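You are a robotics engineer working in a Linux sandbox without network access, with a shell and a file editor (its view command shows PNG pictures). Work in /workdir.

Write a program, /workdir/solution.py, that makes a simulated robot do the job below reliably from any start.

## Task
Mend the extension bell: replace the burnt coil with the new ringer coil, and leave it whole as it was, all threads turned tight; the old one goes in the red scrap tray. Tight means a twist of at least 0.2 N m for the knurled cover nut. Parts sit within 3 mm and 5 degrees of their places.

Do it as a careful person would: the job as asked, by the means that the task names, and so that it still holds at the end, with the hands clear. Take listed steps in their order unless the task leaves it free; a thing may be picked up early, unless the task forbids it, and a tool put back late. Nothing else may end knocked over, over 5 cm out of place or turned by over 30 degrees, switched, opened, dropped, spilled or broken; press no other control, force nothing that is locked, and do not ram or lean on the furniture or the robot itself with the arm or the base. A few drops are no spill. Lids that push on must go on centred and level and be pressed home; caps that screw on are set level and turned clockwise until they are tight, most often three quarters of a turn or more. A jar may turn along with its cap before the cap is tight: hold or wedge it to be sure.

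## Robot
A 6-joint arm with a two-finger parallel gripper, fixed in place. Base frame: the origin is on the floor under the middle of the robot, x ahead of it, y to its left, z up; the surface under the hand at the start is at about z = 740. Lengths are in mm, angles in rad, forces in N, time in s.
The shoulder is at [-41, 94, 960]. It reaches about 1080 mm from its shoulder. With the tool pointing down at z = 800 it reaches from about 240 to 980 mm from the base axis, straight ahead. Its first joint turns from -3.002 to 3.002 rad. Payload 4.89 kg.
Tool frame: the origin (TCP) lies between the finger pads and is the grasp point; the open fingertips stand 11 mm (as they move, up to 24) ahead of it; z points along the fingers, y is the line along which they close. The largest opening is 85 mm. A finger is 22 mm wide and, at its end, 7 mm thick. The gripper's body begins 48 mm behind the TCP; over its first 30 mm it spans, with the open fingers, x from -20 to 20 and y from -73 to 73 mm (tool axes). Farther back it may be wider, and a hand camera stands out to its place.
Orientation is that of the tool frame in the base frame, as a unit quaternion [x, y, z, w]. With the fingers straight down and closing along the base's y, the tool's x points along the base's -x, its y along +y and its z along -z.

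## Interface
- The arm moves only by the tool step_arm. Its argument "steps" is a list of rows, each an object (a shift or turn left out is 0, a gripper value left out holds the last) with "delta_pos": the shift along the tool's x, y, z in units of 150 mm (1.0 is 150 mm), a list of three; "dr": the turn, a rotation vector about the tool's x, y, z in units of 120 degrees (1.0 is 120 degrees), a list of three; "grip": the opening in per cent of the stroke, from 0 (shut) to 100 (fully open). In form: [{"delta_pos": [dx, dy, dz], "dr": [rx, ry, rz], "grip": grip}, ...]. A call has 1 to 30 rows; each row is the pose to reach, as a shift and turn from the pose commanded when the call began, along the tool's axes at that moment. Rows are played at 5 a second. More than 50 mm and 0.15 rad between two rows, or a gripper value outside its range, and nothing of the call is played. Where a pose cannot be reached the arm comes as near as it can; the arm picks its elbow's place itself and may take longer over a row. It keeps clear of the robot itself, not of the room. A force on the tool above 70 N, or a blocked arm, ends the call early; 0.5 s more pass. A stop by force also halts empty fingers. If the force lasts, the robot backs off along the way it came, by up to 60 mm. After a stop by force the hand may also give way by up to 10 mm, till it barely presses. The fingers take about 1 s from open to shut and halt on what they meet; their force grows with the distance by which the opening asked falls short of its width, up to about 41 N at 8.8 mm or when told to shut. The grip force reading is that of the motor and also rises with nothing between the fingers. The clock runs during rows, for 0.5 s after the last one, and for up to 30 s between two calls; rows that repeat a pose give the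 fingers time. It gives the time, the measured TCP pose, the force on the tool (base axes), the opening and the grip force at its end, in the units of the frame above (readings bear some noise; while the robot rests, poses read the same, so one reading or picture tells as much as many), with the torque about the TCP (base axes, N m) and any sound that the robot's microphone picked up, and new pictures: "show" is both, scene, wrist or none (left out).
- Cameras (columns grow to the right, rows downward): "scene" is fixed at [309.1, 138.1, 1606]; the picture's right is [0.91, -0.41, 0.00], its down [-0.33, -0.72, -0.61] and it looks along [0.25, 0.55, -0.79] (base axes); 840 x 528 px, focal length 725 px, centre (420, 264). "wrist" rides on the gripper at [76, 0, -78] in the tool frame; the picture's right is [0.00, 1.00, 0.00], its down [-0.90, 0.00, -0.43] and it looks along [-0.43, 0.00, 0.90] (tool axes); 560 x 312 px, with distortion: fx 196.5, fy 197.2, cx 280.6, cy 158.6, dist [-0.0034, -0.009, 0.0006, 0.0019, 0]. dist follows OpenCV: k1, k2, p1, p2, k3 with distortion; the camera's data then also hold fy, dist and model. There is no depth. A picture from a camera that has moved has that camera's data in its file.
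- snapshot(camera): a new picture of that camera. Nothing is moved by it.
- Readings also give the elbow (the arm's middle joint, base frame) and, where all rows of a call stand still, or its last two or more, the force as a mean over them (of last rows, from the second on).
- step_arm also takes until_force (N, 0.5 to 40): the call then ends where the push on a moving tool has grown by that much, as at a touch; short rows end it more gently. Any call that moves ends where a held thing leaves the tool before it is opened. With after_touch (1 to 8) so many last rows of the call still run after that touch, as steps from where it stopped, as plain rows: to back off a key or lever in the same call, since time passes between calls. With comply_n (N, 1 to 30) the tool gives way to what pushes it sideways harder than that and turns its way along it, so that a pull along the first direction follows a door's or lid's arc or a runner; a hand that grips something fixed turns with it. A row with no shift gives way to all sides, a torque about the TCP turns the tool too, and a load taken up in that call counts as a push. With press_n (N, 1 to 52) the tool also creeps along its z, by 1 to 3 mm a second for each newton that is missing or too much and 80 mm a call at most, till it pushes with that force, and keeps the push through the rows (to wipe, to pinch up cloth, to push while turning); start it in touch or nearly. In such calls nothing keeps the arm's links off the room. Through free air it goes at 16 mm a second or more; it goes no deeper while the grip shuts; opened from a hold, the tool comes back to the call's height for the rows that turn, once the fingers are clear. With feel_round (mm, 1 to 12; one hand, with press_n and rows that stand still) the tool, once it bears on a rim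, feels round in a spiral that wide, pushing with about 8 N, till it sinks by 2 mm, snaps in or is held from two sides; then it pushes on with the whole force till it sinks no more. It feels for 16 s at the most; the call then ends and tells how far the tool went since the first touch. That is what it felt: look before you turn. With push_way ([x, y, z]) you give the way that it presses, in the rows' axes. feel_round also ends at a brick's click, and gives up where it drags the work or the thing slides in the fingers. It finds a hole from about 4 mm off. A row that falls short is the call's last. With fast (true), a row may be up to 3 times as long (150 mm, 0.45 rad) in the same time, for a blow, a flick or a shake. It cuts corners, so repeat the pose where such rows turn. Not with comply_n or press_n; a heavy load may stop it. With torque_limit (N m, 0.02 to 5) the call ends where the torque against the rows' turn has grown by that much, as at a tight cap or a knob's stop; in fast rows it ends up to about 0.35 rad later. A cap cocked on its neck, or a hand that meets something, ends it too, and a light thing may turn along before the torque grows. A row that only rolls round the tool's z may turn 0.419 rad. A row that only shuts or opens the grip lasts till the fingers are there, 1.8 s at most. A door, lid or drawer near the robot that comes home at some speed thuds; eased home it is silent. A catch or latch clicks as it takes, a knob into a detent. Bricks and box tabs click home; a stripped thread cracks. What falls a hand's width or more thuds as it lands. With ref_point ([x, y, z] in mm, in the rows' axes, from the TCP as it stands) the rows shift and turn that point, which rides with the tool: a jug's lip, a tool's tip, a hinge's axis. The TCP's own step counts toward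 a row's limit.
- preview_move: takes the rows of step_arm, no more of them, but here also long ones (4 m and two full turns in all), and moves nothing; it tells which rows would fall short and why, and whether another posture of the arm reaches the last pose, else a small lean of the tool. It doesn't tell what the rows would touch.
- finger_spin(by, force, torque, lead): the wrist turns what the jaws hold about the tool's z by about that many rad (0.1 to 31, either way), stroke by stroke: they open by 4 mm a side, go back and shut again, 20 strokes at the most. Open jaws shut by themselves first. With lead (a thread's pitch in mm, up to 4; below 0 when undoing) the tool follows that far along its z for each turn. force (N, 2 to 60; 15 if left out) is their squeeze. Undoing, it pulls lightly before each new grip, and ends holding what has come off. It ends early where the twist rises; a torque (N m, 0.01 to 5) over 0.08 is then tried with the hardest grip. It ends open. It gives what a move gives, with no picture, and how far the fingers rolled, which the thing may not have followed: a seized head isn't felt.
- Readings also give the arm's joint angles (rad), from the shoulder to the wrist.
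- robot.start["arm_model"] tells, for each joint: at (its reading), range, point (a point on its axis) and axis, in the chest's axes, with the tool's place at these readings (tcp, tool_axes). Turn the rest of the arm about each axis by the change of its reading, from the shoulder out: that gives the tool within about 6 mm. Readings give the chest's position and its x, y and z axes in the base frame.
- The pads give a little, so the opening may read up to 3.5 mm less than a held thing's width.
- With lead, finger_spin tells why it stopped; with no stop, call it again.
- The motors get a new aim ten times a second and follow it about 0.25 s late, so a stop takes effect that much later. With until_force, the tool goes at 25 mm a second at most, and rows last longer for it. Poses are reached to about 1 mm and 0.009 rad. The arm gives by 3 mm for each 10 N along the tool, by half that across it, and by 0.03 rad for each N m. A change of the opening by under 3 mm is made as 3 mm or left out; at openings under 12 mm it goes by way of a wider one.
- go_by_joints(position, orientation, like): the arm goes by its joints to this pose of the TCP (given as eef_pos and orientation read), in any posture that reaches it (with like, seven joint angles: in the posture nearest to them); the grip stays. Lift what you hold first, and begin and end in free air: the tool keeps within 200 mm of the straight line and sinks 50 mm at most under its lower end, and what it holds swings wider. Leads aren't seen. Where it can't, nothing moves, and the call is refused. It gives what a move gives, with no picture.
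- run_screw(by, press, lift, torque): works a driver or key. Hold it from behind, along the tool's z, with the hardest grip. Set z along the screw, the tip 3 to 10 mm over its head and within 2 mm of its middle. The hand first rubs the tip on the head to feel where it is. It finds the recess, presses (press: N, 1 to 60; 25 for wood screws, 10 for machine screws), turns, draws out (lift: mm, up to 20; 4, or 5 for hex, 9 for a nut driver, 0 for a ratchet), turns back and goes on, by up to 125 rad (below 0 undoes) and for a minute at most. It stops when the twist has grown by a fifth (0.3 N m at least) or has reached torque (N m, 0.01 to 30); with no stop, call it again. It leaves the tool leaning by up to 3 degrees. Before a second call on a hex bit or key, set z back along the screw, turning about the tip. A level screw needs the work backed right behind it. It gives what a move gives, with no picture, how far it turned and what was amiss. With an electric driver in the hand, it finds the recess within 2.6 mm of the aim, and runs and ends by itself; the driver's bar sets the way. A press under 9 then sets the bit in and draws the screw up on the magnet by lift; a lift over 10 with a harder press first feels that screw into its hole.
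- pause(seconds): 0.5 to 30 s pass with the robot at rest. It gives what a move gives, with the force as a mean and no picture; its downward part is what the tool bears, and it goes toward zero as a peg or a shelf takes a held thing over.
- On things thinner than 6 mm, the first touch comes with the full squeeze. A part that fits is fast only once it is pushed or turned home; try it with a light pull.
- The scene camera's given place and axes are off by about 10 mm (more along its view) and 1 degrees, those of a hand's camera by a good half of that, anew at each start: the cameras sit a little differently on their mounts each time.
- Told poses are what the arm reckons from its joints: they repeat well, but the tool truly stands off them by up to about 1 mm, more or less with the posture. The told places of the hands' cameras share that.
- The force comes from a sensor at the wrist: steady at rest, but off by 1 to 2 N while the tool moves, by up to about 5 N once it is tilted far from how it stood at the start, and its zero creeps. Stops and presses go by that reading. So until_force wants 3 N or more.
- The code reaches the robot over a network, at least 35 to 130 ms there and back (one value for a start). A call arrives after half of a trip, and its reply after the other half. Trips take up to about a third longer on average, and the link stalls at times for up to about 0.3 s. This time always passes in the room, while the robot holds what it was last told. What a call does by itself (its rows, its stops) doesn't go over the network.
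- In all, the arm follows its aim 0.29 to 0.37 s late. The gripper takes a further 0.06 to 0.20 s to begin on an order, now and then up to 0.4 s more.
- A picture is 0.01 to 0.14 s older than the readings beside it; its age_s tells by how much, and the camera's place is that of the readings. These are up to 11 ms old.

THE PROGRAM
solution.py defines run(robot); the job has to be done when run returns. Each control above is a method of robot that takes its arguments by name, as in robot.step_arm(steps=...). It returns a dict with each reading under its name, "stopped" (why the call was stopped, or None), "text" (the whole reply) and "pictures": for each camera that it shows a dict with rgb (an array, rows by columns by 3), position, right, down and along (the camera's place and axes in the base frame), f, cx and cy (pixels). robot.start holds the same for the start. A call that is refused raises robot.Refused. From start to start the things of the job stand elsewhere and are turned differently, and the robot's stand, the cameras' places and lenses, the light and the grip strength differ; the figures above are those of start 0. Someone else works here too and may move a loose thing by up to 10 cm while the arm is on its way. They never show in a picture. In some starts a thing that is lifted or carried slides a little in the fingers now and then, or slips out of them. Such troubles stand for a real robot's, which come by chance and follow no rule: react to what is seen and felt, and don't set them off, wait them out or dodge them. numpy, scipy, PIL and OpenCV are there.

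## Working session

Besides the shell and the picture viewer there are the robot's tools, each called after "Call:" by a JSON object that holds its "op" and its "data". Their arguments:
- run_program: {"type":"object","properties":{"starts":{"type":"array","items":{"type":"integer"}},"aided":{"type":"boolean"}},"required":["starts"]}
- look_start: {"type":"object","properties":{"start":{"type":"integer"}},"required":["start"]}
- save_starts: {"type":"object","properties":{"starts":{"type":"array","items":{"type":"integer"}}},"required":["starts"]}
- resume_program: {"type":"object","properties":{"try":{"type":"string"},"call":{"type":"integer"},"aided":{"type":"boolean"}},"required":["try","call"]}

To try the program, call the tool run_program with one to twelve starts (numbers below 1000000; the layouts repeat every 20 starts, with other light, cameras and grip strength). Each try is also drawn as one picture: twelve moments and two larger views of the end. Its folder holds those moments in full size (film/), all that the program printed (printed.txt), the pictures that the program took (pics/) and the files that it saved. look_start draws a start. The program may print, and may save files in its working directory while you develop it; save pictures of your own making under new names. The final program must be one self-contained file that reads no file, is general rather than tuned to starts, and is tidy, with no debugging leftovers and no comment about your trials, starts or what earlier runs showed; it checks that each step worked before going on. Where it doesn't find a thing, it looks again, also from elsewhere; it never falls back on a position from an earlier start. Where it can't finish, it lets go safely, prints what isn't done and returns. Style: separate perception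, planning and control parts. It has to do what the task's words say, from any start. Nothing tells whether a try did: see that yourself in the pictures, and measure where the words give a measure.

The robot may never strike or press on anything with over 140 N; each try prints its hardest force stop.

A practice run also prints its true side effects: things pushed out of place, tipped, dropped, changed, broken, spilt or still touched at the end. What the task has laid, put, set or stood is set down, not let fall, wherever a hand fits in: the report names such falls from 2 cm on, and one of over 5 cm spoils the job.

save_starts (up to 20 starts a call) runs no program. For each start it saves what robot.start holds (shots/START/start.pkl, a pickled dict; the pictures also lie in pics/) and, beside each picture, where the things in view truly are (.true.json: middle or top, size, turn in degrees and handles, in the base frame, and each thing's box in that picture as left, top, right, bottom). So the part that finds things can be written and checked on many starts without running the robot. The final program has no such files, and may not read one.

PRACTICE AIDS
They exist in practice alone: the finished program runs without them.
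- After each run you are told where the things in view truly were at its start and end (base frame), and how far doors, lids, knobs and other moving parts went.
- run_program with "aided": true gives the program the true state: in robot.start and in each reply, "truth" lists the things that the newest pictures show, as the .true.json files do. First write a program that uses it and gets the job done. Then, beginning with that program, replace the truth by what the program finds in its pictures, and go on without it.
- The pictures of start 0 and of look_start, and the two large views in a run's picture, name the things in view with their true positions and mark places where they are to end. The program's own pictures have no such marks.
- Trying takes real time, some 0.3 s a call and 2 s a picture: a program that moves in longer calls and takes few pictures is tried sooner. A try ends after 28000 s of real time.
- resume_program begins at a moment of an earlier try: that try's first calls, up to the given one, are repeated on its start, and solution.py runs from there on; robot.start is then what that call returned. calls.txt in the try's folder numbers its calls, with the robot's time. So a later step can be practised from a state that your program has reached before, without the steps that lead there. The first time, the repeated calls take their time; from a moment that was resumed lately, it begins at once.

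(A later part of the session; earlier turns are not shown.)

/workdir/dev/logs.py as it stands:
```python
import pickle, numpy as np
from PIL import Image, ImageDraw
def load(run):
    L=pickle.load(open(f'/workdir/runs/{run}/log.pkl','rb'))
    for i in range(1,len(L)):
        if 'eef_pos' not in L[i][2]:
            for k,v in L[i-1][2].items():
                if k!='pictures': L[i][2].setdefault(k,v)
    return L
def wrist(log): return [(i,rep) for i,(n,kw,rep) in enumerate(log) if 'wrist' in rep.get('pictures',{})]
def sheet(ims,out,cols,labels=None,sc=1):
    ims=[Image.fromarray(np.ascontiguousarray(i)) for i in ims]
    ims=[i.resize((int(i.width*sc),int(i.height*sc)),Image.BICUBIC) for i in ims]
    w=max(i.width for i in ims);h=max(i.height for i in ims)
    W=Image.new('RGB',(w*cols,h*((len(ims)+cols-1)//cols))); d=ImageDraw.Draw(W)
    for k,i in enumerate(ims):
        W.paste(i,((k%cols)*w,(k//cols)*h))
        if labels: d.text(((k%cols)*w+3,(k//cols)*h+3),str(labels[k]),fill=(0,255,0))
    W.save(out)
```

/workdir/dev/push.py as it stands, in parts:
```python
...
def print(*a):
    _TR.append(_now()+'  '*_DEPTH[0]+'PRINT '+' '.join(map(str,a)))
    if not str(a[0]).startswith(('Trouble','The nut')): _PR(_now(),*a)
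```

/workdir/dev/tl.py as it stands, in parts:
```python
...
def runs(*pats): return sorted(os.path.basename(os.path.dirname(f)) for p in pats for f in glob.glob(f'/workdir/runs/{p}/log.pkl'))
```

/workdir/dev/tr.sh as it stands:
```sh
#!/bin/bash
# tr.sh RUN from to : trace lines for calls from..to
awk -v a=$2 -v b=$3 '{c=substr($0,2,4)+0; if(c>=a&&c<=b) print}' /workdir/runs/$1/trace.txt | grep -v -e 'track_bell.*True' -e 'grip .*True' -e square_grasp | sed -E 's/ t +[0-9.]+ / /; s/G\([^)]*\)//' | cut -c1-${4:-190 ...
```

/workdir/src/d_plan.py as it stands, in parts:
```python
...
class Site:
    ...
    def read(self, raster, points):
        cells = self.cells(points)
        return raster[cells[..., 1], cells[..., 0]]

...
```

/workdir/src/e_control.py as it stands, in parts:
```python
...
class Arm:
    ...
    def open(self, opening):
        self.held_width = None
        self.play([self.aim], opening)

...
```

```bash
cd /workdir/dev; export OMP_NUM_THREADS=1 OPENBLAS_NUM_THREADS=1; ./tr.sh 030_start301 106 250 125 | grep -e _look_closely -e regrasp -e PRINT -e drag -e refind | sed -E 's/\(v[^)]*\)//' | tr -s ' ' | head -24; cat > t37.py <<'E'
from tl import *
import re
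# when loose things jump, in aided logs: what was the step in hand, and how far was the hand
for r in runs('00*','01*','026*','029*'):
    L=load(r)
    if 'truth' not in L[0][2] or not os.path.exists(f'/workdir/runs/{r}/trace.txt'): continue
    T=open(f'/workdir/runs/{r}/trace.txt').read(); last={}
    steps=[(int(a),b,c) for a,b,c in re.findall(r'^c +(\d+) t *[\d.]+ (take_off|fit|scrap|screw_on) +(\w+ \w+)',T,re.M)]
    for c,(n,kw,rep) in enumerate(L):
        if n!='snapshot': continue
        for t in rep.get('truth',[]):
            k=t['name']
            if k not in('yoke bar','coil cover','knurled cover nut','scrap tray','bell base','bell leaflet') or 'centre' not in t: continue
            p=np.array(t['centre'],float)
            if k in last:
                c0,p0=last[k]; near=min(np.linalg.norm(np.array(L[i][2]['eef_pos'])-p0) for i in range(c0,c+1))
                if np.linalg.norm(p-p0)>25 and abs(p[2]-p0[2])<1.5 and near>38 and p0[2]<780:
                    print(r[:3]+r[9:],k.split()[-1],f'{np.linalg.norm(p-p0):.0f}mm c{c0}-{c} near{near:.0f}',[s[1]+' '+s[2].split()[-1] for s in steps if s[0]<=c][-1:],end=' | ')
            last[k]=c,p
E
python t37.py
```

```text
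c 107 PRINT Trouble: it slipped out of the fingers.
c 114 _look_closely coil cover <404.3 585.7 774.6 h55.4 t61.6> -> (<404.5 585.5 774.8 h-124.6 t62.0>,
c 120 regrasp coil cover -> (,<362.8 700.1 834.1 h-112.7 t114.0>,[-0.91 -0. -0.41])
c 139 _look_closely coil cover <372.4 723.1 790.6 h90.5 t90.1> -> (<372.6 722.5 791.0 h169.5 t90.0>,0
c 145 _look_closely coil cover <368.1 714.4 794.0 h-113.2 t77.1> -> (<372.5 722.9 791.0 h93.1 t90.0>,
c 151 _look_closely coil cover <363.5 726.7 795.8 h161.9 t91.2> -> (<372.4 722.5 791.0 h-146.3 t90.0>
c 157 regrasp coil cover -> (,<416.0 704.5 785.4 h-22.7 t135.0>,[-0.71 -0. -0.71])
c 177 _look_closely coil cover <372.1 722.3 764.0 h156.9 t0.2> -> (<372.0 722.6 764.5 h157.1 t0.0>,0.
c 248 PRINT Trouble: it slipped out of the fingers.
0103 nut 57mm c240-243 near106 ['fit bar'] | 0113 bar 151mm c139-147 near52 ['take_off bar'] | 0115 bar 80mm c157-160 near66 ['fit bar'] | 01222 nut 194mm c99-101 near1335 ['take_off nut'] | 0173 cover 82mm c227-229 near69 ['fit cover'] | 0175 nut 85mm c102-104 near82 ['take_off nut'] | 0175 cover 46mm c271-277 near157 ['fit coil'] | 01810 nut 53mm c366-373 near74 ['fit bar'] | 01811 bar 68mm c275-281 near39 ['fit bar'] | 0194 nut 90mm c292-295 near107 ['fit bar'] | 026111 bar 83mm c284-286 near67 ['fit bar'] | 026113 cover 37mm c472-478 near53 ['fit cover'] | 026116 cover 63mm c205-207 near70 ['fit cover'] | 
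```

Call:
{"op": "run_program", "data": {"starts": [500,501,502,503,504,505,506,507,508,509,510,511], "aided": false}}

```text
start 500: the program ran to its end; ended at 495 s after 276 calls; force stops 0; side effects: none; picture: runs/031_start500/film.png
truly, at the start (base frame, mm): bell base middle [584.0, 681.0, 777.0], turned -130.0 degrees; ringer coil middle [405.0, 729.0, 756.0], turned 148.0 degrees; coil cover middle [552.0, 708.0, 777.0], turned -130.0 degrees; knurled cover nut middle [552.0, 708.0, 810.0], turned -130.0 degrees; red scrap tray top [635.0, 435.0, 744.0], turned -93.0 degrees; scrap tray middle [635.0, 435.0, 752.0], turned -93.0 degrees
truly, at the end (base frame, mm): bell base middle [583.0, 681.0, 777.0], turned -129.0 degrees; coil cover middle [551.0, 708.0, 777.0], turned -129.0 degrees; knurled cover nut middle [551.0, 707.0, 810.0], turned 144.0 degrees; burnt coil middle [636.0, 433.0, 760.0], turned -129.0 degrees; red scrap tray top [635.0, 435.0, 744.0], turned -93.0 degrees; bell leaflet middle [863.0, 639.0, 873.0], turned -91.0 degrees; scrap tray middle [635.0, 435.0, 752.0], turned -93.0 degrees
c 275 t 489.6  The nut is tight at 0.38 N m.
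c 275 t 489.6  The bell is mended.

start 501: the program ran to its end; ended at 474 s after 274 calls; force stops 0; side effects: none; picture: runs/031_start501/film.png
truly, at the start (base frame, mm): bell base middle [467.0, 508.0, 777.0], turned -125.0 degrees; ringer coil middle [727.0, 458.0, 756.0], turned 26.0 degrees; coil cover middle [434.0, 532.0, 777.0], turned -125.0 degrees; knurled cover nut middle [434.0, 532.0, 810.0], turned -125.0 degrees; red scrap tray top [685.0, 335.0, 744.0], turned -93.0 degrees; scrap tray middle [685.0, 335.0, 752.0], turned -93.0 degrees
truly, at the end (base frame, mm): bell base middle [467.0, 508.0, 777.0], turned -125.0 degrees; coil cover middle [434.0, 532.0, 777.0], turned -125.0 degrees; knurled cover nut middle [434.0, 532.0, 810.0], turned -153.0 degrees; burnt coil middle [685.0, 336.0, 760.0], turned -125.0 degrees; red scrap tray top [685.0, 335.0, 744.0], turned -93.0 degrees; scrap tray middle [685.0, 335.0, 752.0], turned -93.0 degrees
c 273 t 469.2  The nut is tight at 0.41 N m.
c 273 t 469.2  The bell is mended.

start 502: the program ran to its end; ended at 494 s after 277 calls; force stops 0; side effects: none; picture: runs/031_start502/film.png
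truly, at the start (base frame, mm): bell base middle [488.0, 512.0, 777.0], turned -89.0 degrees; ringer coil middle [504.0, 668.0, 756.0], turned 22.0 degrees; coil cover middle [447.0, 512.0, 777.0], turned -89.0 degrees; knurled cover nut middle [447.0, 512.0, 810.0], turned -89.0 degrees; red scrap tray top [635.0, 335.0, 744.0], turned -93.0 degrees
truly, at the end (base frame, mm): bell base middle [488.0, 512.0, 777.0], turned -89.0 degrees; coil cover middle [447.0, 512.0, 777.0], turned -89.0 degrees; knurled cover nut middle [447.0, 512.0, 810.0], turned -99.0 degrees; burnt coil middle [634.0, 333.0, 760.0], turned -89.0 degrees; red scrap tray top [635.0, 335.0, 744.0], turned -93.0 degrees; scrap tray middle [635.0, 335.0, 752.0], turned -93.0 degrees; bell leaflet middle [830.0, 669.0, 873.0], turned -75.0 degrees
c 276 t 489.3  The nut is tight at 0.37 N m.
c 276 t 489.3  The bell is mended.

start 503: the program ran to its end; ended at 534 s after 288 calls; force stops 0; side effects: none; picture: runs/031_start503/film.png
truly, at the start (base frame, mm): bell base middle [730.0, 572.0, 777.0], turned -78.0 degrees; ringer coil middle [674.0, 712.0, 756.0], turned 126.0 degrees; coil cover middle [690.0, 563.0, 777.0], turned -78.0 degrees; knurled cover nut middle [690.0, 563.0, 810.0], turned -78.0 degrees; red scrap tray top [735.0, 285.0, 744.0], turned -93.0 degrees
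truly, at the end (base frame, mm): bell base middle [730.0, 572.0, 777.0], turned -78.0 degrees; coil cover middle [690.0, 563.0, 777.0], turned -77.0 degrees; knurled cover nut middle [690.0, 563.0, 810.0], turned -99.0 degrees; burnt coil middle [735.0, 283.0, 760.0], turned -78.0 degrees; red scrap tray top [735.0, 285.0, 744.0], turned -93.0 degrees; bell leaflet middle [965.0, 572.0, 873.0], turned -95.0 degrees; scrap tray middle [735.0, 285.0, 752.0], turned -93.0 degrees
c 287 t 528.6  The nut is tight at 0.35 N m.
c 287 t 528.6  The bell is mended.

start 504: the program ran to its end; ended at 522 s after 289 calls; force stops 0; side effects: none; picture: runs/031_start504/film.png
truly, at the start (base frame, mm): bell base middle [714.0, 485.0, 777.0], turned -75.0 degrees; ringer coil middle [652.0, 706.0, 756.0], turned 83.0 degrees; coil cover middle [675.0, 474.0, 777.0], turned -75.0 degrees; knurled cover nut middle [674.0, 474.0, 810.0], turned -75.0 degrees; red scrap tray top [735.0, 285.0, 744.0], turned -93.0 degrees
truly, at the end (base frame, mm): bell base middle [714.0, 485.0, 777.0], turned -75.0 degrees; coil cover middle [674.0, 474.0, 777.0], turned -75.0 degrees; knurled cover nut middle [674.0, 474.0, 810.0], turned -84.0 degrees; burnt coil middle [735.0, 285.0, 760.0], turned -75.0 degrees; red scrap tray top [735.0, 285.0, 744.0], turned -93.0 degrees; scrap tray middle [735.0, 285.0, 752.0], turned -93.0 degrees; bell leaflet middle [946.0, 486.0, 873.0], turned -91.0 degrees
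c 145 t 251.5  Trouble: the new coil is not where it was.
c 288 t 517.1  The nut is tight at 0.37 N m.
c 288 t 517.1  The bell is mended.

start 505: the program ran to its end; ended at 559 s after 299 calls; force stops 0; side effects: none; picture: runs/031_start505/film.png
truly, at the start (base frame, mm): bell base middle [657.0, 481.0, 777.0], turned -122.0 degrees; ringer coil middle [656.0, 662.0, 756.0], turned 29.0 degrees; coil cover middle [623.0, 503.0, 777.0], turned -122.0 degrees; knurled cover nut middle [623.0, 503.0, 810.0], turned -122.0 degrees; red scrap tray top [685.0, 235.0, 744.0], turned -93.0 degrees
truly, at the end (base frame, mm): bell base middle [657.0, 481.0, 777.0], turned -122.0 degrees; coil cover middle [623.0, 503.0, 777.0], turned -122.0 degrees; knurled cover nut middle [622.0, 503.0, 810.0], turned -146.0 degrees; burnt coil middle [686.0, 235.0, 760.0], turned -122.0 degrees; red scrap tray top [685.0, 235.0, 744.0], turned -93.0 degrees; bell leaflet middle [905.0, 507.0, 873.0], turned -88.0 degrees; scrap tray middle [685.0, 235.0, 752.0], turned -93.0 degrees
c 118 t 203.7  Trouble: it slipped out of the fingers.
c 298 t 554.3  The nut is tight at 0.37 N m.
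c 298 t 554.3  The bell is mended.

start 506: the program ran to its end; ended at 493 s after 276 calls; force stops 0; side effects: none; picture: runs/031_start506/film.png
truly, at the start (base frame, mm): bell base middle [513.0, 484.0, 777.0], turned -133.0 degrees; ringer coil middle [412.0, 658.0, 756.0], turned 83.0 degrees; coil cover middle [483.0, 512.0, 777.0], turned -133.0 degrees; knurled cover nut middle [483.0, 512.0, 810.0], turned -133.0 degrees; red scrap tray top [635.0, 285.0, 744.0], turned -93.0 degrees; scrap tray middle [635.0, 285.0, 752.0], turned -93.0 degrees
truly, at the end (base frame, mm): bell base middle [513.0, 484.0, 777.0], turned -133.0 degrees; coil cover middle [483.0, 512.0, 777.0], turned -133.0 degrees; knurled cover nut middle [483.0, 512.0, 810.0], turned -160.0 degrees; burnt coil middle [636.0, 285.0, 760.0], turned -133.0 degrees; red scrap tray top [635.0, 285.0, 744.0], turned -93.0 degrees; scrap tray middle [635.0, 285.0, 752.0], turned -93.0 degrees; bell leaflet middle [847.0, 452.0, 873.0], turned -92.0 degrees
c 275 t 487.7  The nut is tight at 0.41 N m.
c 275 t 487.7  The bell is mended.

start 507: the program ran to its end; ended at 488 s after 278 calls; force stops 0; side effects: none; picture: runs/031_start507/film.png
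truly, at the start (base frame, mm): bell base middle [456.0, 727.0, 777.0], turned -86.0 degrees; ringer coil middle [575.0, 641.0, 756.0], turned -93.0 degrees; coil cover middle [415.0, 725.0, 777.0], turned -86.0 degrees; knurled cover nut middle [415.0, 725.0, 810.0], turned -86.0 degrees; red scrap tray top [635.0, 435.0, 744.0], turned -93.0 degrees; scrap tray middle [635.0, 435.0, 752.0], turned -93.0 degrees; case cover middle [585.0, 170.0, 778.0], turned -88.0 degrees
truly, at the end (base frame, mm): bell base middle [456.0, 727.0, 777.0], turned -86.0 degrees; coil cover middle [414.0, 724.0, 777.0], turned -86.0 degrees; knurled cover nut middle [415.0, 724.0, 810.0], turned -108.0 degrees; burnt coil middle [634.0, 433.0, 760.0], turned -86.0 degrees; red scrap tray top [635.0, 435.0, 744.0], turned -93.0 degrees; bell leaflet middle [767.0, 745.0, 873.0], turned -80.0 degrees; scrap tray middle [635.0, 435.0, 752.0], turned -93.0 degrees
c 277 t 483.4  The nut is tight at 0.37 N m.
c 277 t 483.4  The bell is mended.

start 508: the program ran to its end; ended at 532 s after 293 calls; force stops 0; side effects: none; picture: runs/031_start508/film.png
truly, at the start (base frame, mm): bell base middle [423.0, -702.0, 777.0], turned -178.0 degrees; ringer coil middle [248.0, -598.0, 756.0], turned -92.0 degrees; coil cover middle [422.0, -661.0, 777.0], turned -178.0 degrees; knurled cover nut middle [422.0, -661.0, 810.0], turned -178.0 degrees; red scrap tray top [185.0, -685.0, 744.0], turned 177.0 degrees; case cover middle [-80.0, -635.0, 778.0], turned -178.0 degrees; scrap tray middle [185.0, -685.0, 752.0], turned 177.0 degrees
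truly, at the end (base frame, mm): bell base middle [423.0, -702.0, 777.0], turned -178.0 degrees; coil cover middle [422.0, -661.0, 777.0], turned -179.0 degrees; knurled cover nut middle [422.0, -661.0, 810.0], turned 147.0 degrees; burnt coil middle [182.0, -685.0, 760.0], turned -178.0 degrees; red scrap tray top [185.0, -685.0, 744.0], turned 177.0 degrees; bell leaflet middle [377.0, -908.0, 873.0], turned 177.0 degrees; scrap tray middle [185.0, -685.0, 752.0], turned 177.0 degrees
c 145 t 251.3  Trouble: the new coil is not where it was.
c 292 t 527.3  The nut is tight at 0.43 N m.
c 292 t 527.3  The bell is mended.

start 509: the program ran to its end; ended at 516 s after 291 calls; force stops 0; side effects: none; picture: runs/031_start509/film.png
truly, at the start (base frame, mm): bell base middle [586.0, 609.0, 777.0], turned -113.0 degrees; ringer coil middle [572.0, 460.0, 756.0], turned -11.0 degrees; coil cover middle [548.0, 625.0, 777.0], turned -113.0 degrees; knurled cover nut middle [548.0, 625.0, 810.0], turned -113.0 degrees; red scrap tray top [635.0, 335.0, 744.0], turned -93.0 degrees
truly, at the end (base frame, mm): bell base middle [586.0, 609.0, 777.0], turned -113.0 degrees; coil cover middle [547.0, 625.0, 777.0], turned -112.0 degrees; knurled cover nut middle [548.0, 625.0, 810.0], turned -140.0 degrees; burnt coil middle [635.0, 335.0, 760.0], turned -113.0 degrees; red scrap tray top [635.0, 335.0, 744.0], turned -93.0 degrees; bell leaflet middle [865.0, 545.0, 873.0], turned -96.0 degrees; scrap tray middle [635.0, 335.0, 752.0], turned -93.0 degrees
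c 145 t 244.9  Trouble: the new coil is not where it was.
c 290 t 510.7  The nut is tight at 0.42 N m.
c 290 t 510.7  The bell is mended.

start 510: the program ran to its end; ended at 676 s after 355 calls; force stops 0; side effects: none; picture: runs/031_start510/film.png
truly, at the start (base frame, mm): bell base middle [670.0, 525.0, 777.0], turned -106.0 degrees; ringer coil middle [705.0, 704.0, 756.0], turned -13.0 degrees; coil cover middle [630.0, 536.0, 777.0], turned -106.0 degrees; knurled cover nut middle [630.0, 536.0, 810.0], turned -106.0 degrees; red scrap tray top [735.0, 285.0, 744.0], turned -93.0 degrees; scrap tray middle [735.0, 285.0, 752.0], turned -93.0 degrees; case cover middle [685.0, 20.0, 778.0], turned -88.0 degrees
truly, at the end (base frame, mm): bell base middle [670.0, 525.0, 777.0], turned -106.0 degrees; coil cover middle [631.0, 536.0, 777.0], turned -106.0 degrees; knurled cover nut middle [630.0, 536.0, 810.0], turned 74.0 degrees; burnt coil middle [736.0, 284.0, 760.0], turned -107.0 degrees; red scrap tray top [735.0, 285.0, 744.0], turned -93.0 degrees; bell leaflet middle [908.0, 595.0, 873.0], turned -84.0 degrees; scrap tray middle [735.0, 285.0, 752.0], turned -93.0 degrees
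c  96 t 158.4  Trouble: it slipped out of the fingers.
c 354 t 671.2  The nut is tight at 0.34 N m.
c 354 t 671.2  The bell is mended.

start 511: the program ran to its end; ended at 507 s after 278 calls; force stops 0; side effects: none; picture: runs/031_start511/film.png
truly, at the start (base frame, mm): bell base middle [401.0, -428.0, 777.0], turned -83.0 degrees; ringer coil middle [738.0, -400.0, 756.0], turned 80.0 degrees; coil cover middle [361.0, -434.0, 777.0], turned -83.0 degrees; knurled cover nut middle [360.0, -434.0, 810.0], turned -83.0 degrees; red scrap tray top [332.0, -707.0, 744.0], turned -138.0 degrees; scrap tray middle [332.0, -707.0, 752.0], turned -138.0 degrees; bell leaflet middle [583.0, -692.0, 873.0], turned -136.0 degrees; case cover middle [110.0, -859.0, 778.0], turned -133.0 degrees
truly, at the end (base frame, mm): bell base middle [401.0, -428.0, 777.0], turned -83.0 degrees; coil cover middle [360.0, -433.0, 777.0], turned -82.0 degrees; knurled cover nut middle [360.0, -433.0, 810.0], turned 74.0 degrees; scrap tray middle [332.0, -707.0, 752.0], turned -138.0 degrees; bell leaflet middle [583.0, -692.0, 873.0], turned -136.0 degrees
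c 277 t 501.5  The nut is tight at 0.40 N m.
c 277 t 501.5  The bell is mended.
```

```bash
cd /workdir/dev; export OMP_NUM_THREADS=1 OPENBLAS_NUM_THREADS=1; grep -h -e 'confirm  burnt' -e 'seek_pattern tray' ../runs/031_start511/trace.txt | cut -c1-160 | tr -s ' '; for r in ../runs/03[01]_*; do echo -n "${r##*start}:$(grep -c 'track_bell.*False' $r/trace.txt)/$(grep -c feel_for_hole $r/trace.txt) "; done; echo; grep -n -B3 -A3 -e 'track_bell.*False' -e feel_for_hole ../runs/031_start503/trace.txt | cut -c1-150 | tr -s ' ' | head -30; python - <<'E'
import cv2
a=cv2.imread('/workdir/runs/031_start511/film.png'); cv2.imwrite('/workdir/pics/v.png',a[600:])
E
```

```text
c 20 t 27.2 seek_pattern tray (v4,v6,v20,v8,v10,v12,v14,v16,v18) [ 400.67 -427.4 740. ] 500 -> (<332.3 -704.1 740.0 h-136.3 t0.0>,0.74) [1.8s]
c 26 t 41.4 seek_pattern tray (v22,v24,v26) [ 400.67 -427.4 740. ] 300 -> (<332.3 -704.1 740.0 h43.6 t0.0>,0.79)
c 134 t 239.3 confirm burnt coil -> <363.2 -459.9 772.0 h-82.7 t0.0>
c 142 t 255.5 seek_pattern tray (v142) [ 332.31 -704.08 740. ] 30 -> (<331.4 -705.3 740.0 h41.7 t0.0>,0.93)
c 146 t 262.5 confirm burnt coil -> <330.6 -705.0 760.0 h-82.7 t0.0>
301:0/0 309:0/0 311:0/0 312:0/0 313:0/0 314:0/2 315:0/0 316:0/0 317:0/0 318:0/0 319:0/1 324:0/0 500:0/1 501:0/0 502:0/0 503:0/0 504:0/0 505:0/0 506:0/0 507:0/0 508:0/1 509:0/0 510:0/0 511:0/0 
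```

View /workdir/pics/v.png

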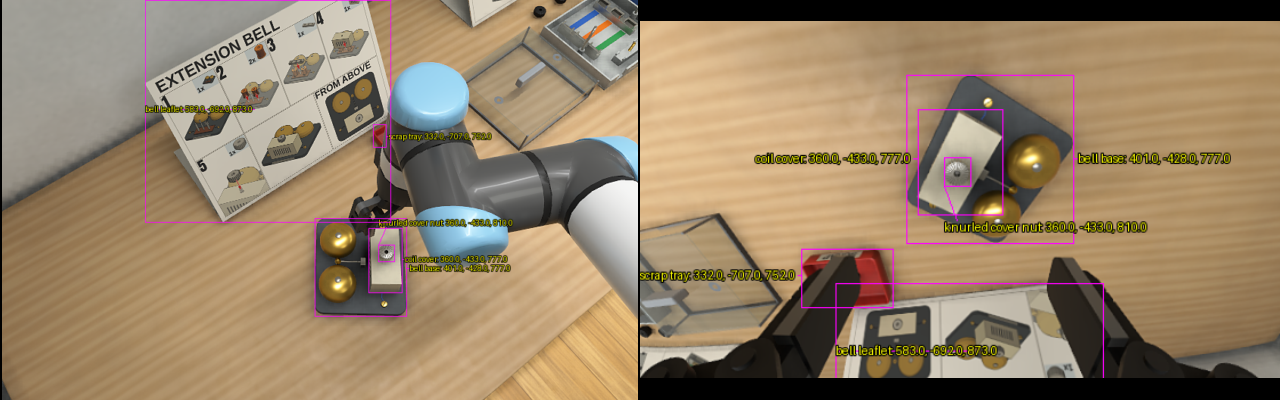

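```bash
cd /workdir; ls; ls dev; wc -l src/*; cat dev/build.sh; cat dev/sum.sh; ls runs | tail -30
```

```text
__pycache__
dev
pics
runs
shots
solution.py
src
start0
bench.py
build.sh
cache
calls.py
crops.py
drop.py
e1.py
e10.py
e11.py
e12.py
e13.py
e14.py
e15.py
e16.py
e17.py
e18.py
e19.py
e2.py
e20.py
e21.py
e22.py
e23.py
e24.py
e3.py
e4.py
e5.py
e6.py
e7.py
e8.py
e9.py
ed.py
events.py
force_drag.py
lint.py
logs.py
meddle.py
mkcache.py
mont.py
moves.py
push.py
q1.py
q2.py
q3.py
q4.py
q5.py
rec.py
res.py
resume.py
rs.sh
show.py
src_before_e7
src_e13
src_e18
st.py
story.py
sum.sh
t1.py
t10.py
t11.py
t12.py
t13.py
t14.py
t15.py
t16.py
t17.py
t18.py
t19.py
t2.py
t20.py
t21.py
t22.py
t23.py
t24.py
t25.py
t26.py
t27.py
t28.py
t29.py
t3.py
t30.py
t31.py
t32.py
t33.py
t34.py
t35.py
t36.py
t37.py
t4.py
t5.py
t6.py
t7.py
t8.py
t9.py
tl.py
tr.sh
v1.py
v2.py
v3.py
x_lib.py
   139 src/a_head.py
   191 src/b_models.py
   531 src/c_percept.py
   512 src/d_plan.py
   747 src/e_control.py
  2120 total
#!/bin/bash
# build.sh [extra files...]: concatenates the sources (and practice-only extras) into solution.py
cd /workdir; cat src/[a-z]_*.py "$@" > solution.py; python3 -m py_compile solution.py && wc -l solution.py
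#!/bin/bash
# sum.sh PREFIX: what each run printed, counted
for d in /workdir/runs/$1*; do echo -n "${d##*_start}: "; grep -o 'PRINT.*' $d/trace.txt | sed 's/PRINT //; s/Trouble: //; s/The bell is mended./OK/; s/it slipped out of the fingers/slip/' | sort | uniq -c | tr '\n' ';' | tr -s ' '; echo " refind $(grep -c find_bell_again $d/trace.txt)"; done
028_start309
028_start310
029_start401
029_start404
029_start409
029_start413
030_start301
030_start309
030_start311
030_start312
030_start313
030_start314
030_start315
030_start316
030_start317
030_start318
030_start319
030_start324
031_start500
031_start501
031_start502
031_start503
031_start504
031_start505
031_start506
031_start507
031_start508
031_start509
031_start510
031_start511
```

```bash
cd /workdir; cat src/a_head.py src/b_models.py
```

```text
"""Mends the extension bell: swaps the burnt coil for the new one and screws the bell together again.

Lengths are in mm, angles in rad, forces in N. A pose is a 4 x 4 matrix in the robot's base frame.
"""
import functools
import itertools
import math
from dataclasses import dataclass

import cv2
import numpy as np
from scipy import ndimage
from scipy.optimize import least_squares
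from scipy.spatial.transform import Rotation

TABLE = 740.0
X, Y, Z = np.eye(3)


class Trouble(Exception):
    """A step did not work, but may when it is tried again."""


class GiveUp(Exception):
    """The job cannot be finished."""


# ----------------------------------------------------------------------------------------------
# Geometry
# ----------------------------------------------------------------------------------------------

def make_pose(position=(0, 0, 0), axes=np.eye(3)):
    """One pose, or a stack of them from stacked positions or axes."""
    position, axes = np.asarray(position, float), np.asarray(axes, float)
    pose = np.zeros(np.broadcast_shapes(position.shape[:-1], axes.shape[:-2]) + (4, 4))
    pose[..., :3, :3], pose[..., :3, 3], pose[..., 3, 3] = axes, position, 1
    return pose


def turn(rotation_vector):
    vectors = np.asarray(rotation_vector, float)
    return Rotation.from_rotvec(vectors.reshape(-1, 3)).as_matrix().reshape(vectors.shape + (3,))


def swing(start, end):
    """The least turn that takes one unit vector to another."""
    axis = np.cross(start, end)
    return turn(unit(axis) * math.atan2(np.linalg.norm(axis), start @ end))


def wrapped(angle):
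    return (angle + math.pi) % (2 * math.pi) - math.pi


def pointing_down(heading):
    """Axes of the tool with its fingers down and its x axis along the heading."""
    return turn(heading * Z) @ np.diag([1.0, -1.0, -1.0])


def flat_pose(position, heading=0.0):
    return make_pose(position, turn(np.multiply.outer(heading, Z)))


def nudged(pose, change):
    """The pose shifted by change[:3] and turned about its own origin by change[3:], in base axes."""
    change = np.asarray(change, float)
    return make_pose(pose[..., :3, 3] + change[..., :3], turn(change[..., 3:]) @ pose[..., :3, :3])


def shifted(pose, shift):
    return make_pose(pose[..., :3, 3] + shift, pose[..., :3, :3])


def half_turned(pose):
    return pose @ flat_pose(np.zeros(3), math.pi)


def upturned(pose):
    return pose @ make_pose(axes=turn(math.pi * X))


def inverse(pose):
    return np.linalg.inv(pose)


def place(pose, points):
    """The points, given in the frame of the pose (or of each pose), in the outer frame."""
    return np.asarray(points, float) @ np.swapaxes(pose[..., :3, :3], -1, -2) + pose[..., None, :3, 3]


def origin(pose):
    return pose[..., :3, 3]


def heading_of(pose):
    return math.atan2(pose[1, 0], pose[0, 0])


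def difference(start, end):
    """The change with which nudged takes one pose to the other."""
    rotation = Rotation.from_matrix(end[:3, :3] @ start[:3, :3].T)
    return np.concatenate([origin(end) - origin(start), rotation.as_rotvec()])


def distance(a, b):
    return float(np.linalg.norm(origin(a) - origin(b)))


def unit(vectors):
    return vectors / (np.linalg.norm(vectors, axis=-1, keepdims=True) + 1e-9)


def grid(*ranges):
    return np.stack(np.meshgrid(*ranges, indexing="ij"), -1).reshape(-1, len(ranges)).astype(float)


def circle(radius, count, centre=(0, 0, 0)):
    angles = (np.arange(count) + 0.5) * 2 * math.pi / count
    return np.column_stack([np.cos(angles), np.sin(angles), 0 * angles]) * radius + centre


def spread(length, pitch):
    """Evenly spaced coordinates over a centred length."""
    count = max(1, round(length / pitch))
    return ((np.arange(count) + 0.5) / count - 0.5) * length


def ramped(values, slope):
    """The least values, not below the given ones, that change by at most slope from one to the next."""
    steps = np.arange(len(values))
    return (values - slope * np.abs(steps[:, None] - steps)).max(1)


def rectangle(half_x, half_y, height, pitch):
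    """Points along the sides of a level, centred rectangle."""
    return np.vstack([grid((-half_x, half_x), spread(2 * half_y, pitch), (height,)),
                      grid(spread(2 * half_x, pitch), (-half_y, half_y), (height,))])


# ----------------------------------------------------------------------------------------------
# What the things look like
# ----------------------------------------------------------------------------------------------

# Lowest and highest log(R/G), log(B/G) and log(G) of each material, relative to the table's colour.
MATERIALS = {
    "wood": ((-0.04, -0.08, -0.7), (0.05, 0.06, 0.45)),
    "plate": ((-0.32, 0.29, -1.6), (-0.20, 0.45, -0.35)),
    "brass": ((-0.08, -0.90, -1.0), (0.12, -0.35, 0.55)),
    "beige": ((-0.18, 0.09, -1.3), (-0.09, 0.22, 0.60)),
    "steel": ((-0.20, 0.16, -1.1), (-0.12, 0.28, 0.75)),
    "mirrored wood": ((-0.12, -0.12, -1.7), (0.10, 0.16, -0.25)),
    "copper": ((0.17, -1.00, -1.5), (0.65, -0.11, 0.35)),
    "black": ((-0.14, 0.10, -3.5), (0.10, 0.34, -0.9)),
    "red": ((0.50, 0.00, -2.0), (1.30, 0.45, -0.2)),
}
COLOUR_BLUR = np.array([0.025, 0.035, 0.15], np.float32)


class Shape:
    """A thing as samples of its faces and of its edges, about its own middle.

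    A row of skin holds a point and its normal. A row of edges holds a point on the border of a face,
    the border's tangent, the face's normal, the way onto the face and the next face's normal.
    Shades are the heights and radii of discs by which a round thing hides parts of itself.
    Bores are the mouths of its holes, which look dark.
    """

    def __init__(self, material, size, skin, edges, is_round=False, shades=()):
        self.material, self.size, self.is_round = material, np.array(size, float), is_round
        self.shades, self.bores = shades, []
        self.skin, self.edges = np.array(skin, float), np.array(edges, float)
        self.corners = grid(*[(-s / 2, s / 2) for s in size])
        if is_round:
            self.corners = np.vstack([circle(size[0] / 2, 12, s * size[2] / 2 * Z) for s in (-1, 1)])

    def with_hole(self, centre, radius, count=8):
        normal = np.sign(centre[2]) * Z
        rim = [(centre + radius * out, np.cross(Z, out), normal, out, normal) for out in circle(1, count)]
        self.edges = np.concatenate([self.edges, rim])
        off_hole = np.linalg.norm(self.skin[:, 0] - centre, axis=1) > radius + 1
        self.skin = self.skin[off_hole]
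        if self.material == "steel":
            self.bores.append(np.vstack([centre, circle(radius + 2.2, 6, centre)]))
        return self


def box(material, size, pitch):
    half, axes = np.array(size) / 2, np.eye(3)
    skin, edges = [], []
    for a in range(3):
        b, c = (a + 1) % 3, (a + 2) % 3
        for side, u, v in grid((-1, 1), spread(size[b], pitch), spread(size[c], pitch)):
            skin.append((side * half[a] * axes[a] + u * axes[b] + v * axes[c], side * axes[a]))
        for u, side_b, side_c in grid(spread(size[a], pitch), (-1, 1), (-1, 1)):
            one, other = side_b * axes[b], side_c * axes[c]
            point = u * axes[a] + half[b] * one + half[c] * other
            edges += [(point, axes[a], one, -other, other), (point, axes[a], other, -one, one)]
    return Shape(material, size, skin, edges)


def drum(end_radius, side_radius, low, high):
    """Skin and edges of an upright cylinder, sampled as it is seen from its +x side."""
    skin, edges = [], []
    for (end, height), out in itertools.product(((-Z, low), (Z, high)), circle(1, round(end_radius))):
        skin.append((0.65 * end_radius * out + height * Z, end))
        point, tangent = end_radius * out + height * Z, np.cross(Z, out)
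        edges.append((point, tangent, end, -out, out))
        if out[0] > 0:
            edges.append((point, tangent, out, -end, end))
    for height in spread(high - low, 5) + (low + high) / 2:
        skin += [(side_radius * out + height * Z, out) for out in circle(1, round(side_radius)) if out[0] > 0]
        edges += [(side_radius * (0.09 * X + side) + height * Z, Z, X, -side, -X) for side in (-Y, Y)]
    return np.array(skin), np.array(edges)


def bobbin(material):
    return Shape(material, (28.4, 28.4, 32), *drum(14.2, 13, -16, 16), is_round=True)


def knurled_nut():
    """A disc on a narrower boss."""
    (disc_skin, disc_edges), (boss_skin, boss_edges) = drum(12.9, 13, -3, 6.8), drum(7, 7, -8, -3)
    skin = np.vstack([disc_skin, boss_skin[boss_skin[:, 0, 2] < -3]])
    edges = np.vstack([disc_edges, boss_edges[boss_edges[:, 0, 2] < -3]])
    return Shape("steel", (25.8, 25.8, 16), skin, edges, is_round=True, shades=((-3, 12.9), (-8, 7)))


def drilled(shape, radius, places=(0,)):
    for x, side in itertools.product(places, (-1, 1)):
        shape.with_hole(x * X + side * shape.size[2] / 2 * Z, radius)
    return shape


def plate_outline():
    """The straight stretches of the base plate's upper and lower edges, in the bell's frame."""
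    edges = []
    for out, points in PLATE_SIDES:
        along = np.cross(Z, out)
        for point in points:
            edges += [(point + 12 * Z, along, Z, -out, out), (point + 5 * Z, along, out, Z, -Z)]
    return Shape("plate", (180, 160, 24), np.zeros((0, 2, 3)), edges)


# The bell's frame lies on the table under the middle of its plate, with +y toward the gongs.
PLATE_TOP = 13.0
PLATE_SIDES = [(out, reach * out + np.outer(spread(length, 5), np.cross(Z, out)))
               for out, reach, length in ((X, 90, 128), (-X, 90, 128), (Y, 80, 148), (-Y, 80, 148))]
STUD = np.array([0, -41.0, 0])
CORE_SPACING = 27.0
PIN_TIPS = STUD + np.array([[0, 0, 74], [-CORE_SPACING, 0, 57], [CORE_SPACING, 0, 57]])
GONGS = np.array([[-41.5, 40, 0], [41.5, 40, 0]])

# The tray's frame lies on the table under its middle.
TRAY_FLOOR = 4.0
TRAY_RIM = grid((-60, 60), (-50, 50), (25,))

PLATE = plate_outline()
COVER = box("beige", (102, 50, 49), 12).with_hole(24.5 * Z, 3.5)
YOKE = drilled(box("steel", (80, 18, 9), 8), 4.1, (-CORE_SPACING, 0, CORE_SPACING))
NUT = drilled(knurled_nut(), 3.2)
COIL = drilled(bobbin("copper"), 4.2)
BURNT_COIL = drilled(bobbin("black"), 4.2)

# Points that show a material from nearly anywhere above.
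TRAY_PATTERN = {
    "red": np.vstack([rectangle(57, 47, 25, 12), rectangle(50, 38, TRAY_FLOOR, 25)]),
    "wood": np.vstack([rectangle(72, 62, 12, 20), rectangle(84, 74, 12, 30)]),
}
BELL_PATTERN = {
    "plate": np.vstack([grid((-83, 83), spread(70, 12) - 25, (PLATE_TOP,)),
                        grid(spread(150, 15), (-74,), (PLATE_TOP,)),
                        grid((-68, -55, 55, 68), (-5,), (PLATE_TOP,))]),
    "brass": np.vstack([circle(20, 10, gong + 38 * Z) for gong in GONGS]),
    "wood": np.vstack([grid((-112, 112), spread(150, 25), (0,)), grid(spread(170, 25), (-104, 108), (0,))]),
}

# The fixed parts of the bell as points whose hull is filled up to their height.
BELL_BLOCKS = [
    grid((-90, 90), (-80, 80), (PLATE_TOP,)),
    grid((-80, 80), (-63, -20), (16,)),
    grid((-7, 7), (-7, 45), (36,)),
    *[circle(3.5, 8, tip) for tip in PIN_TIPS],
    *[circle(radius, 16, gong + top * Z) for gong in GONGS for radius, top in ((33, 32), (27, 41), (17, 49))],
]


def upward(shape, pose):
    """The direction, in base axes, of the face or flank of the thing that looks highest."""
    axes = pose[:3, :3].T
    if shape.is_round:
        axes = np.array([axes[2], unit(Z - axes[2] * axes[2, 2])])
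    axis = axes[np.argmax(np.abs(axes[:, 2]))]
    return axis * np.sign(axis[2])


def levelled(shape, pose):
    return make_pose(origin(pose), swing(upward(shape, pose), Z) @ pose[:3, :3])


def extent(shape, pose, direction):
    """How far the thing reaches from its middle in a direction given in base axes."""
    own = np.abs(direction @ pose[..., :3, :3])
    if shape.is_round:
        return (np.hypot(own[..., 0], own[..., 1]) * shape.size[0] + own[..., 2] * shape.size[2]) / 2
    return own @ shape.size / 2


def lowest(shape, pose):
    return pose[..., 2, 3] - extent(shape, pose, Z)


def at_rest(shape, pose, support):
    """The nearest pose in which the thing lies flat on a support of that height."""
    pose = levelled(shape, pose)
    return shifted(pose, (support - lowest(shape, pose)) * Z)


@dataclass(eq=False)
class Part:
    """A loose part of the bell, and what is known of its whereabouts."""
    name: str
    shape: Shape
    seat: np.ndarray         # its middle when fitted, in the bell's frame
    bite: float              # how far below its top the fingertips reach
    pose: np.ndarray = None  # None while it is fitted
    lost: bool = False       # it has to be searched for, near its last pose
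    doubted: tuple = ()      # places where it seemed to be, but could not be taken
    failed: tuple = ()       # poses of the tool with which it could not be taken
```

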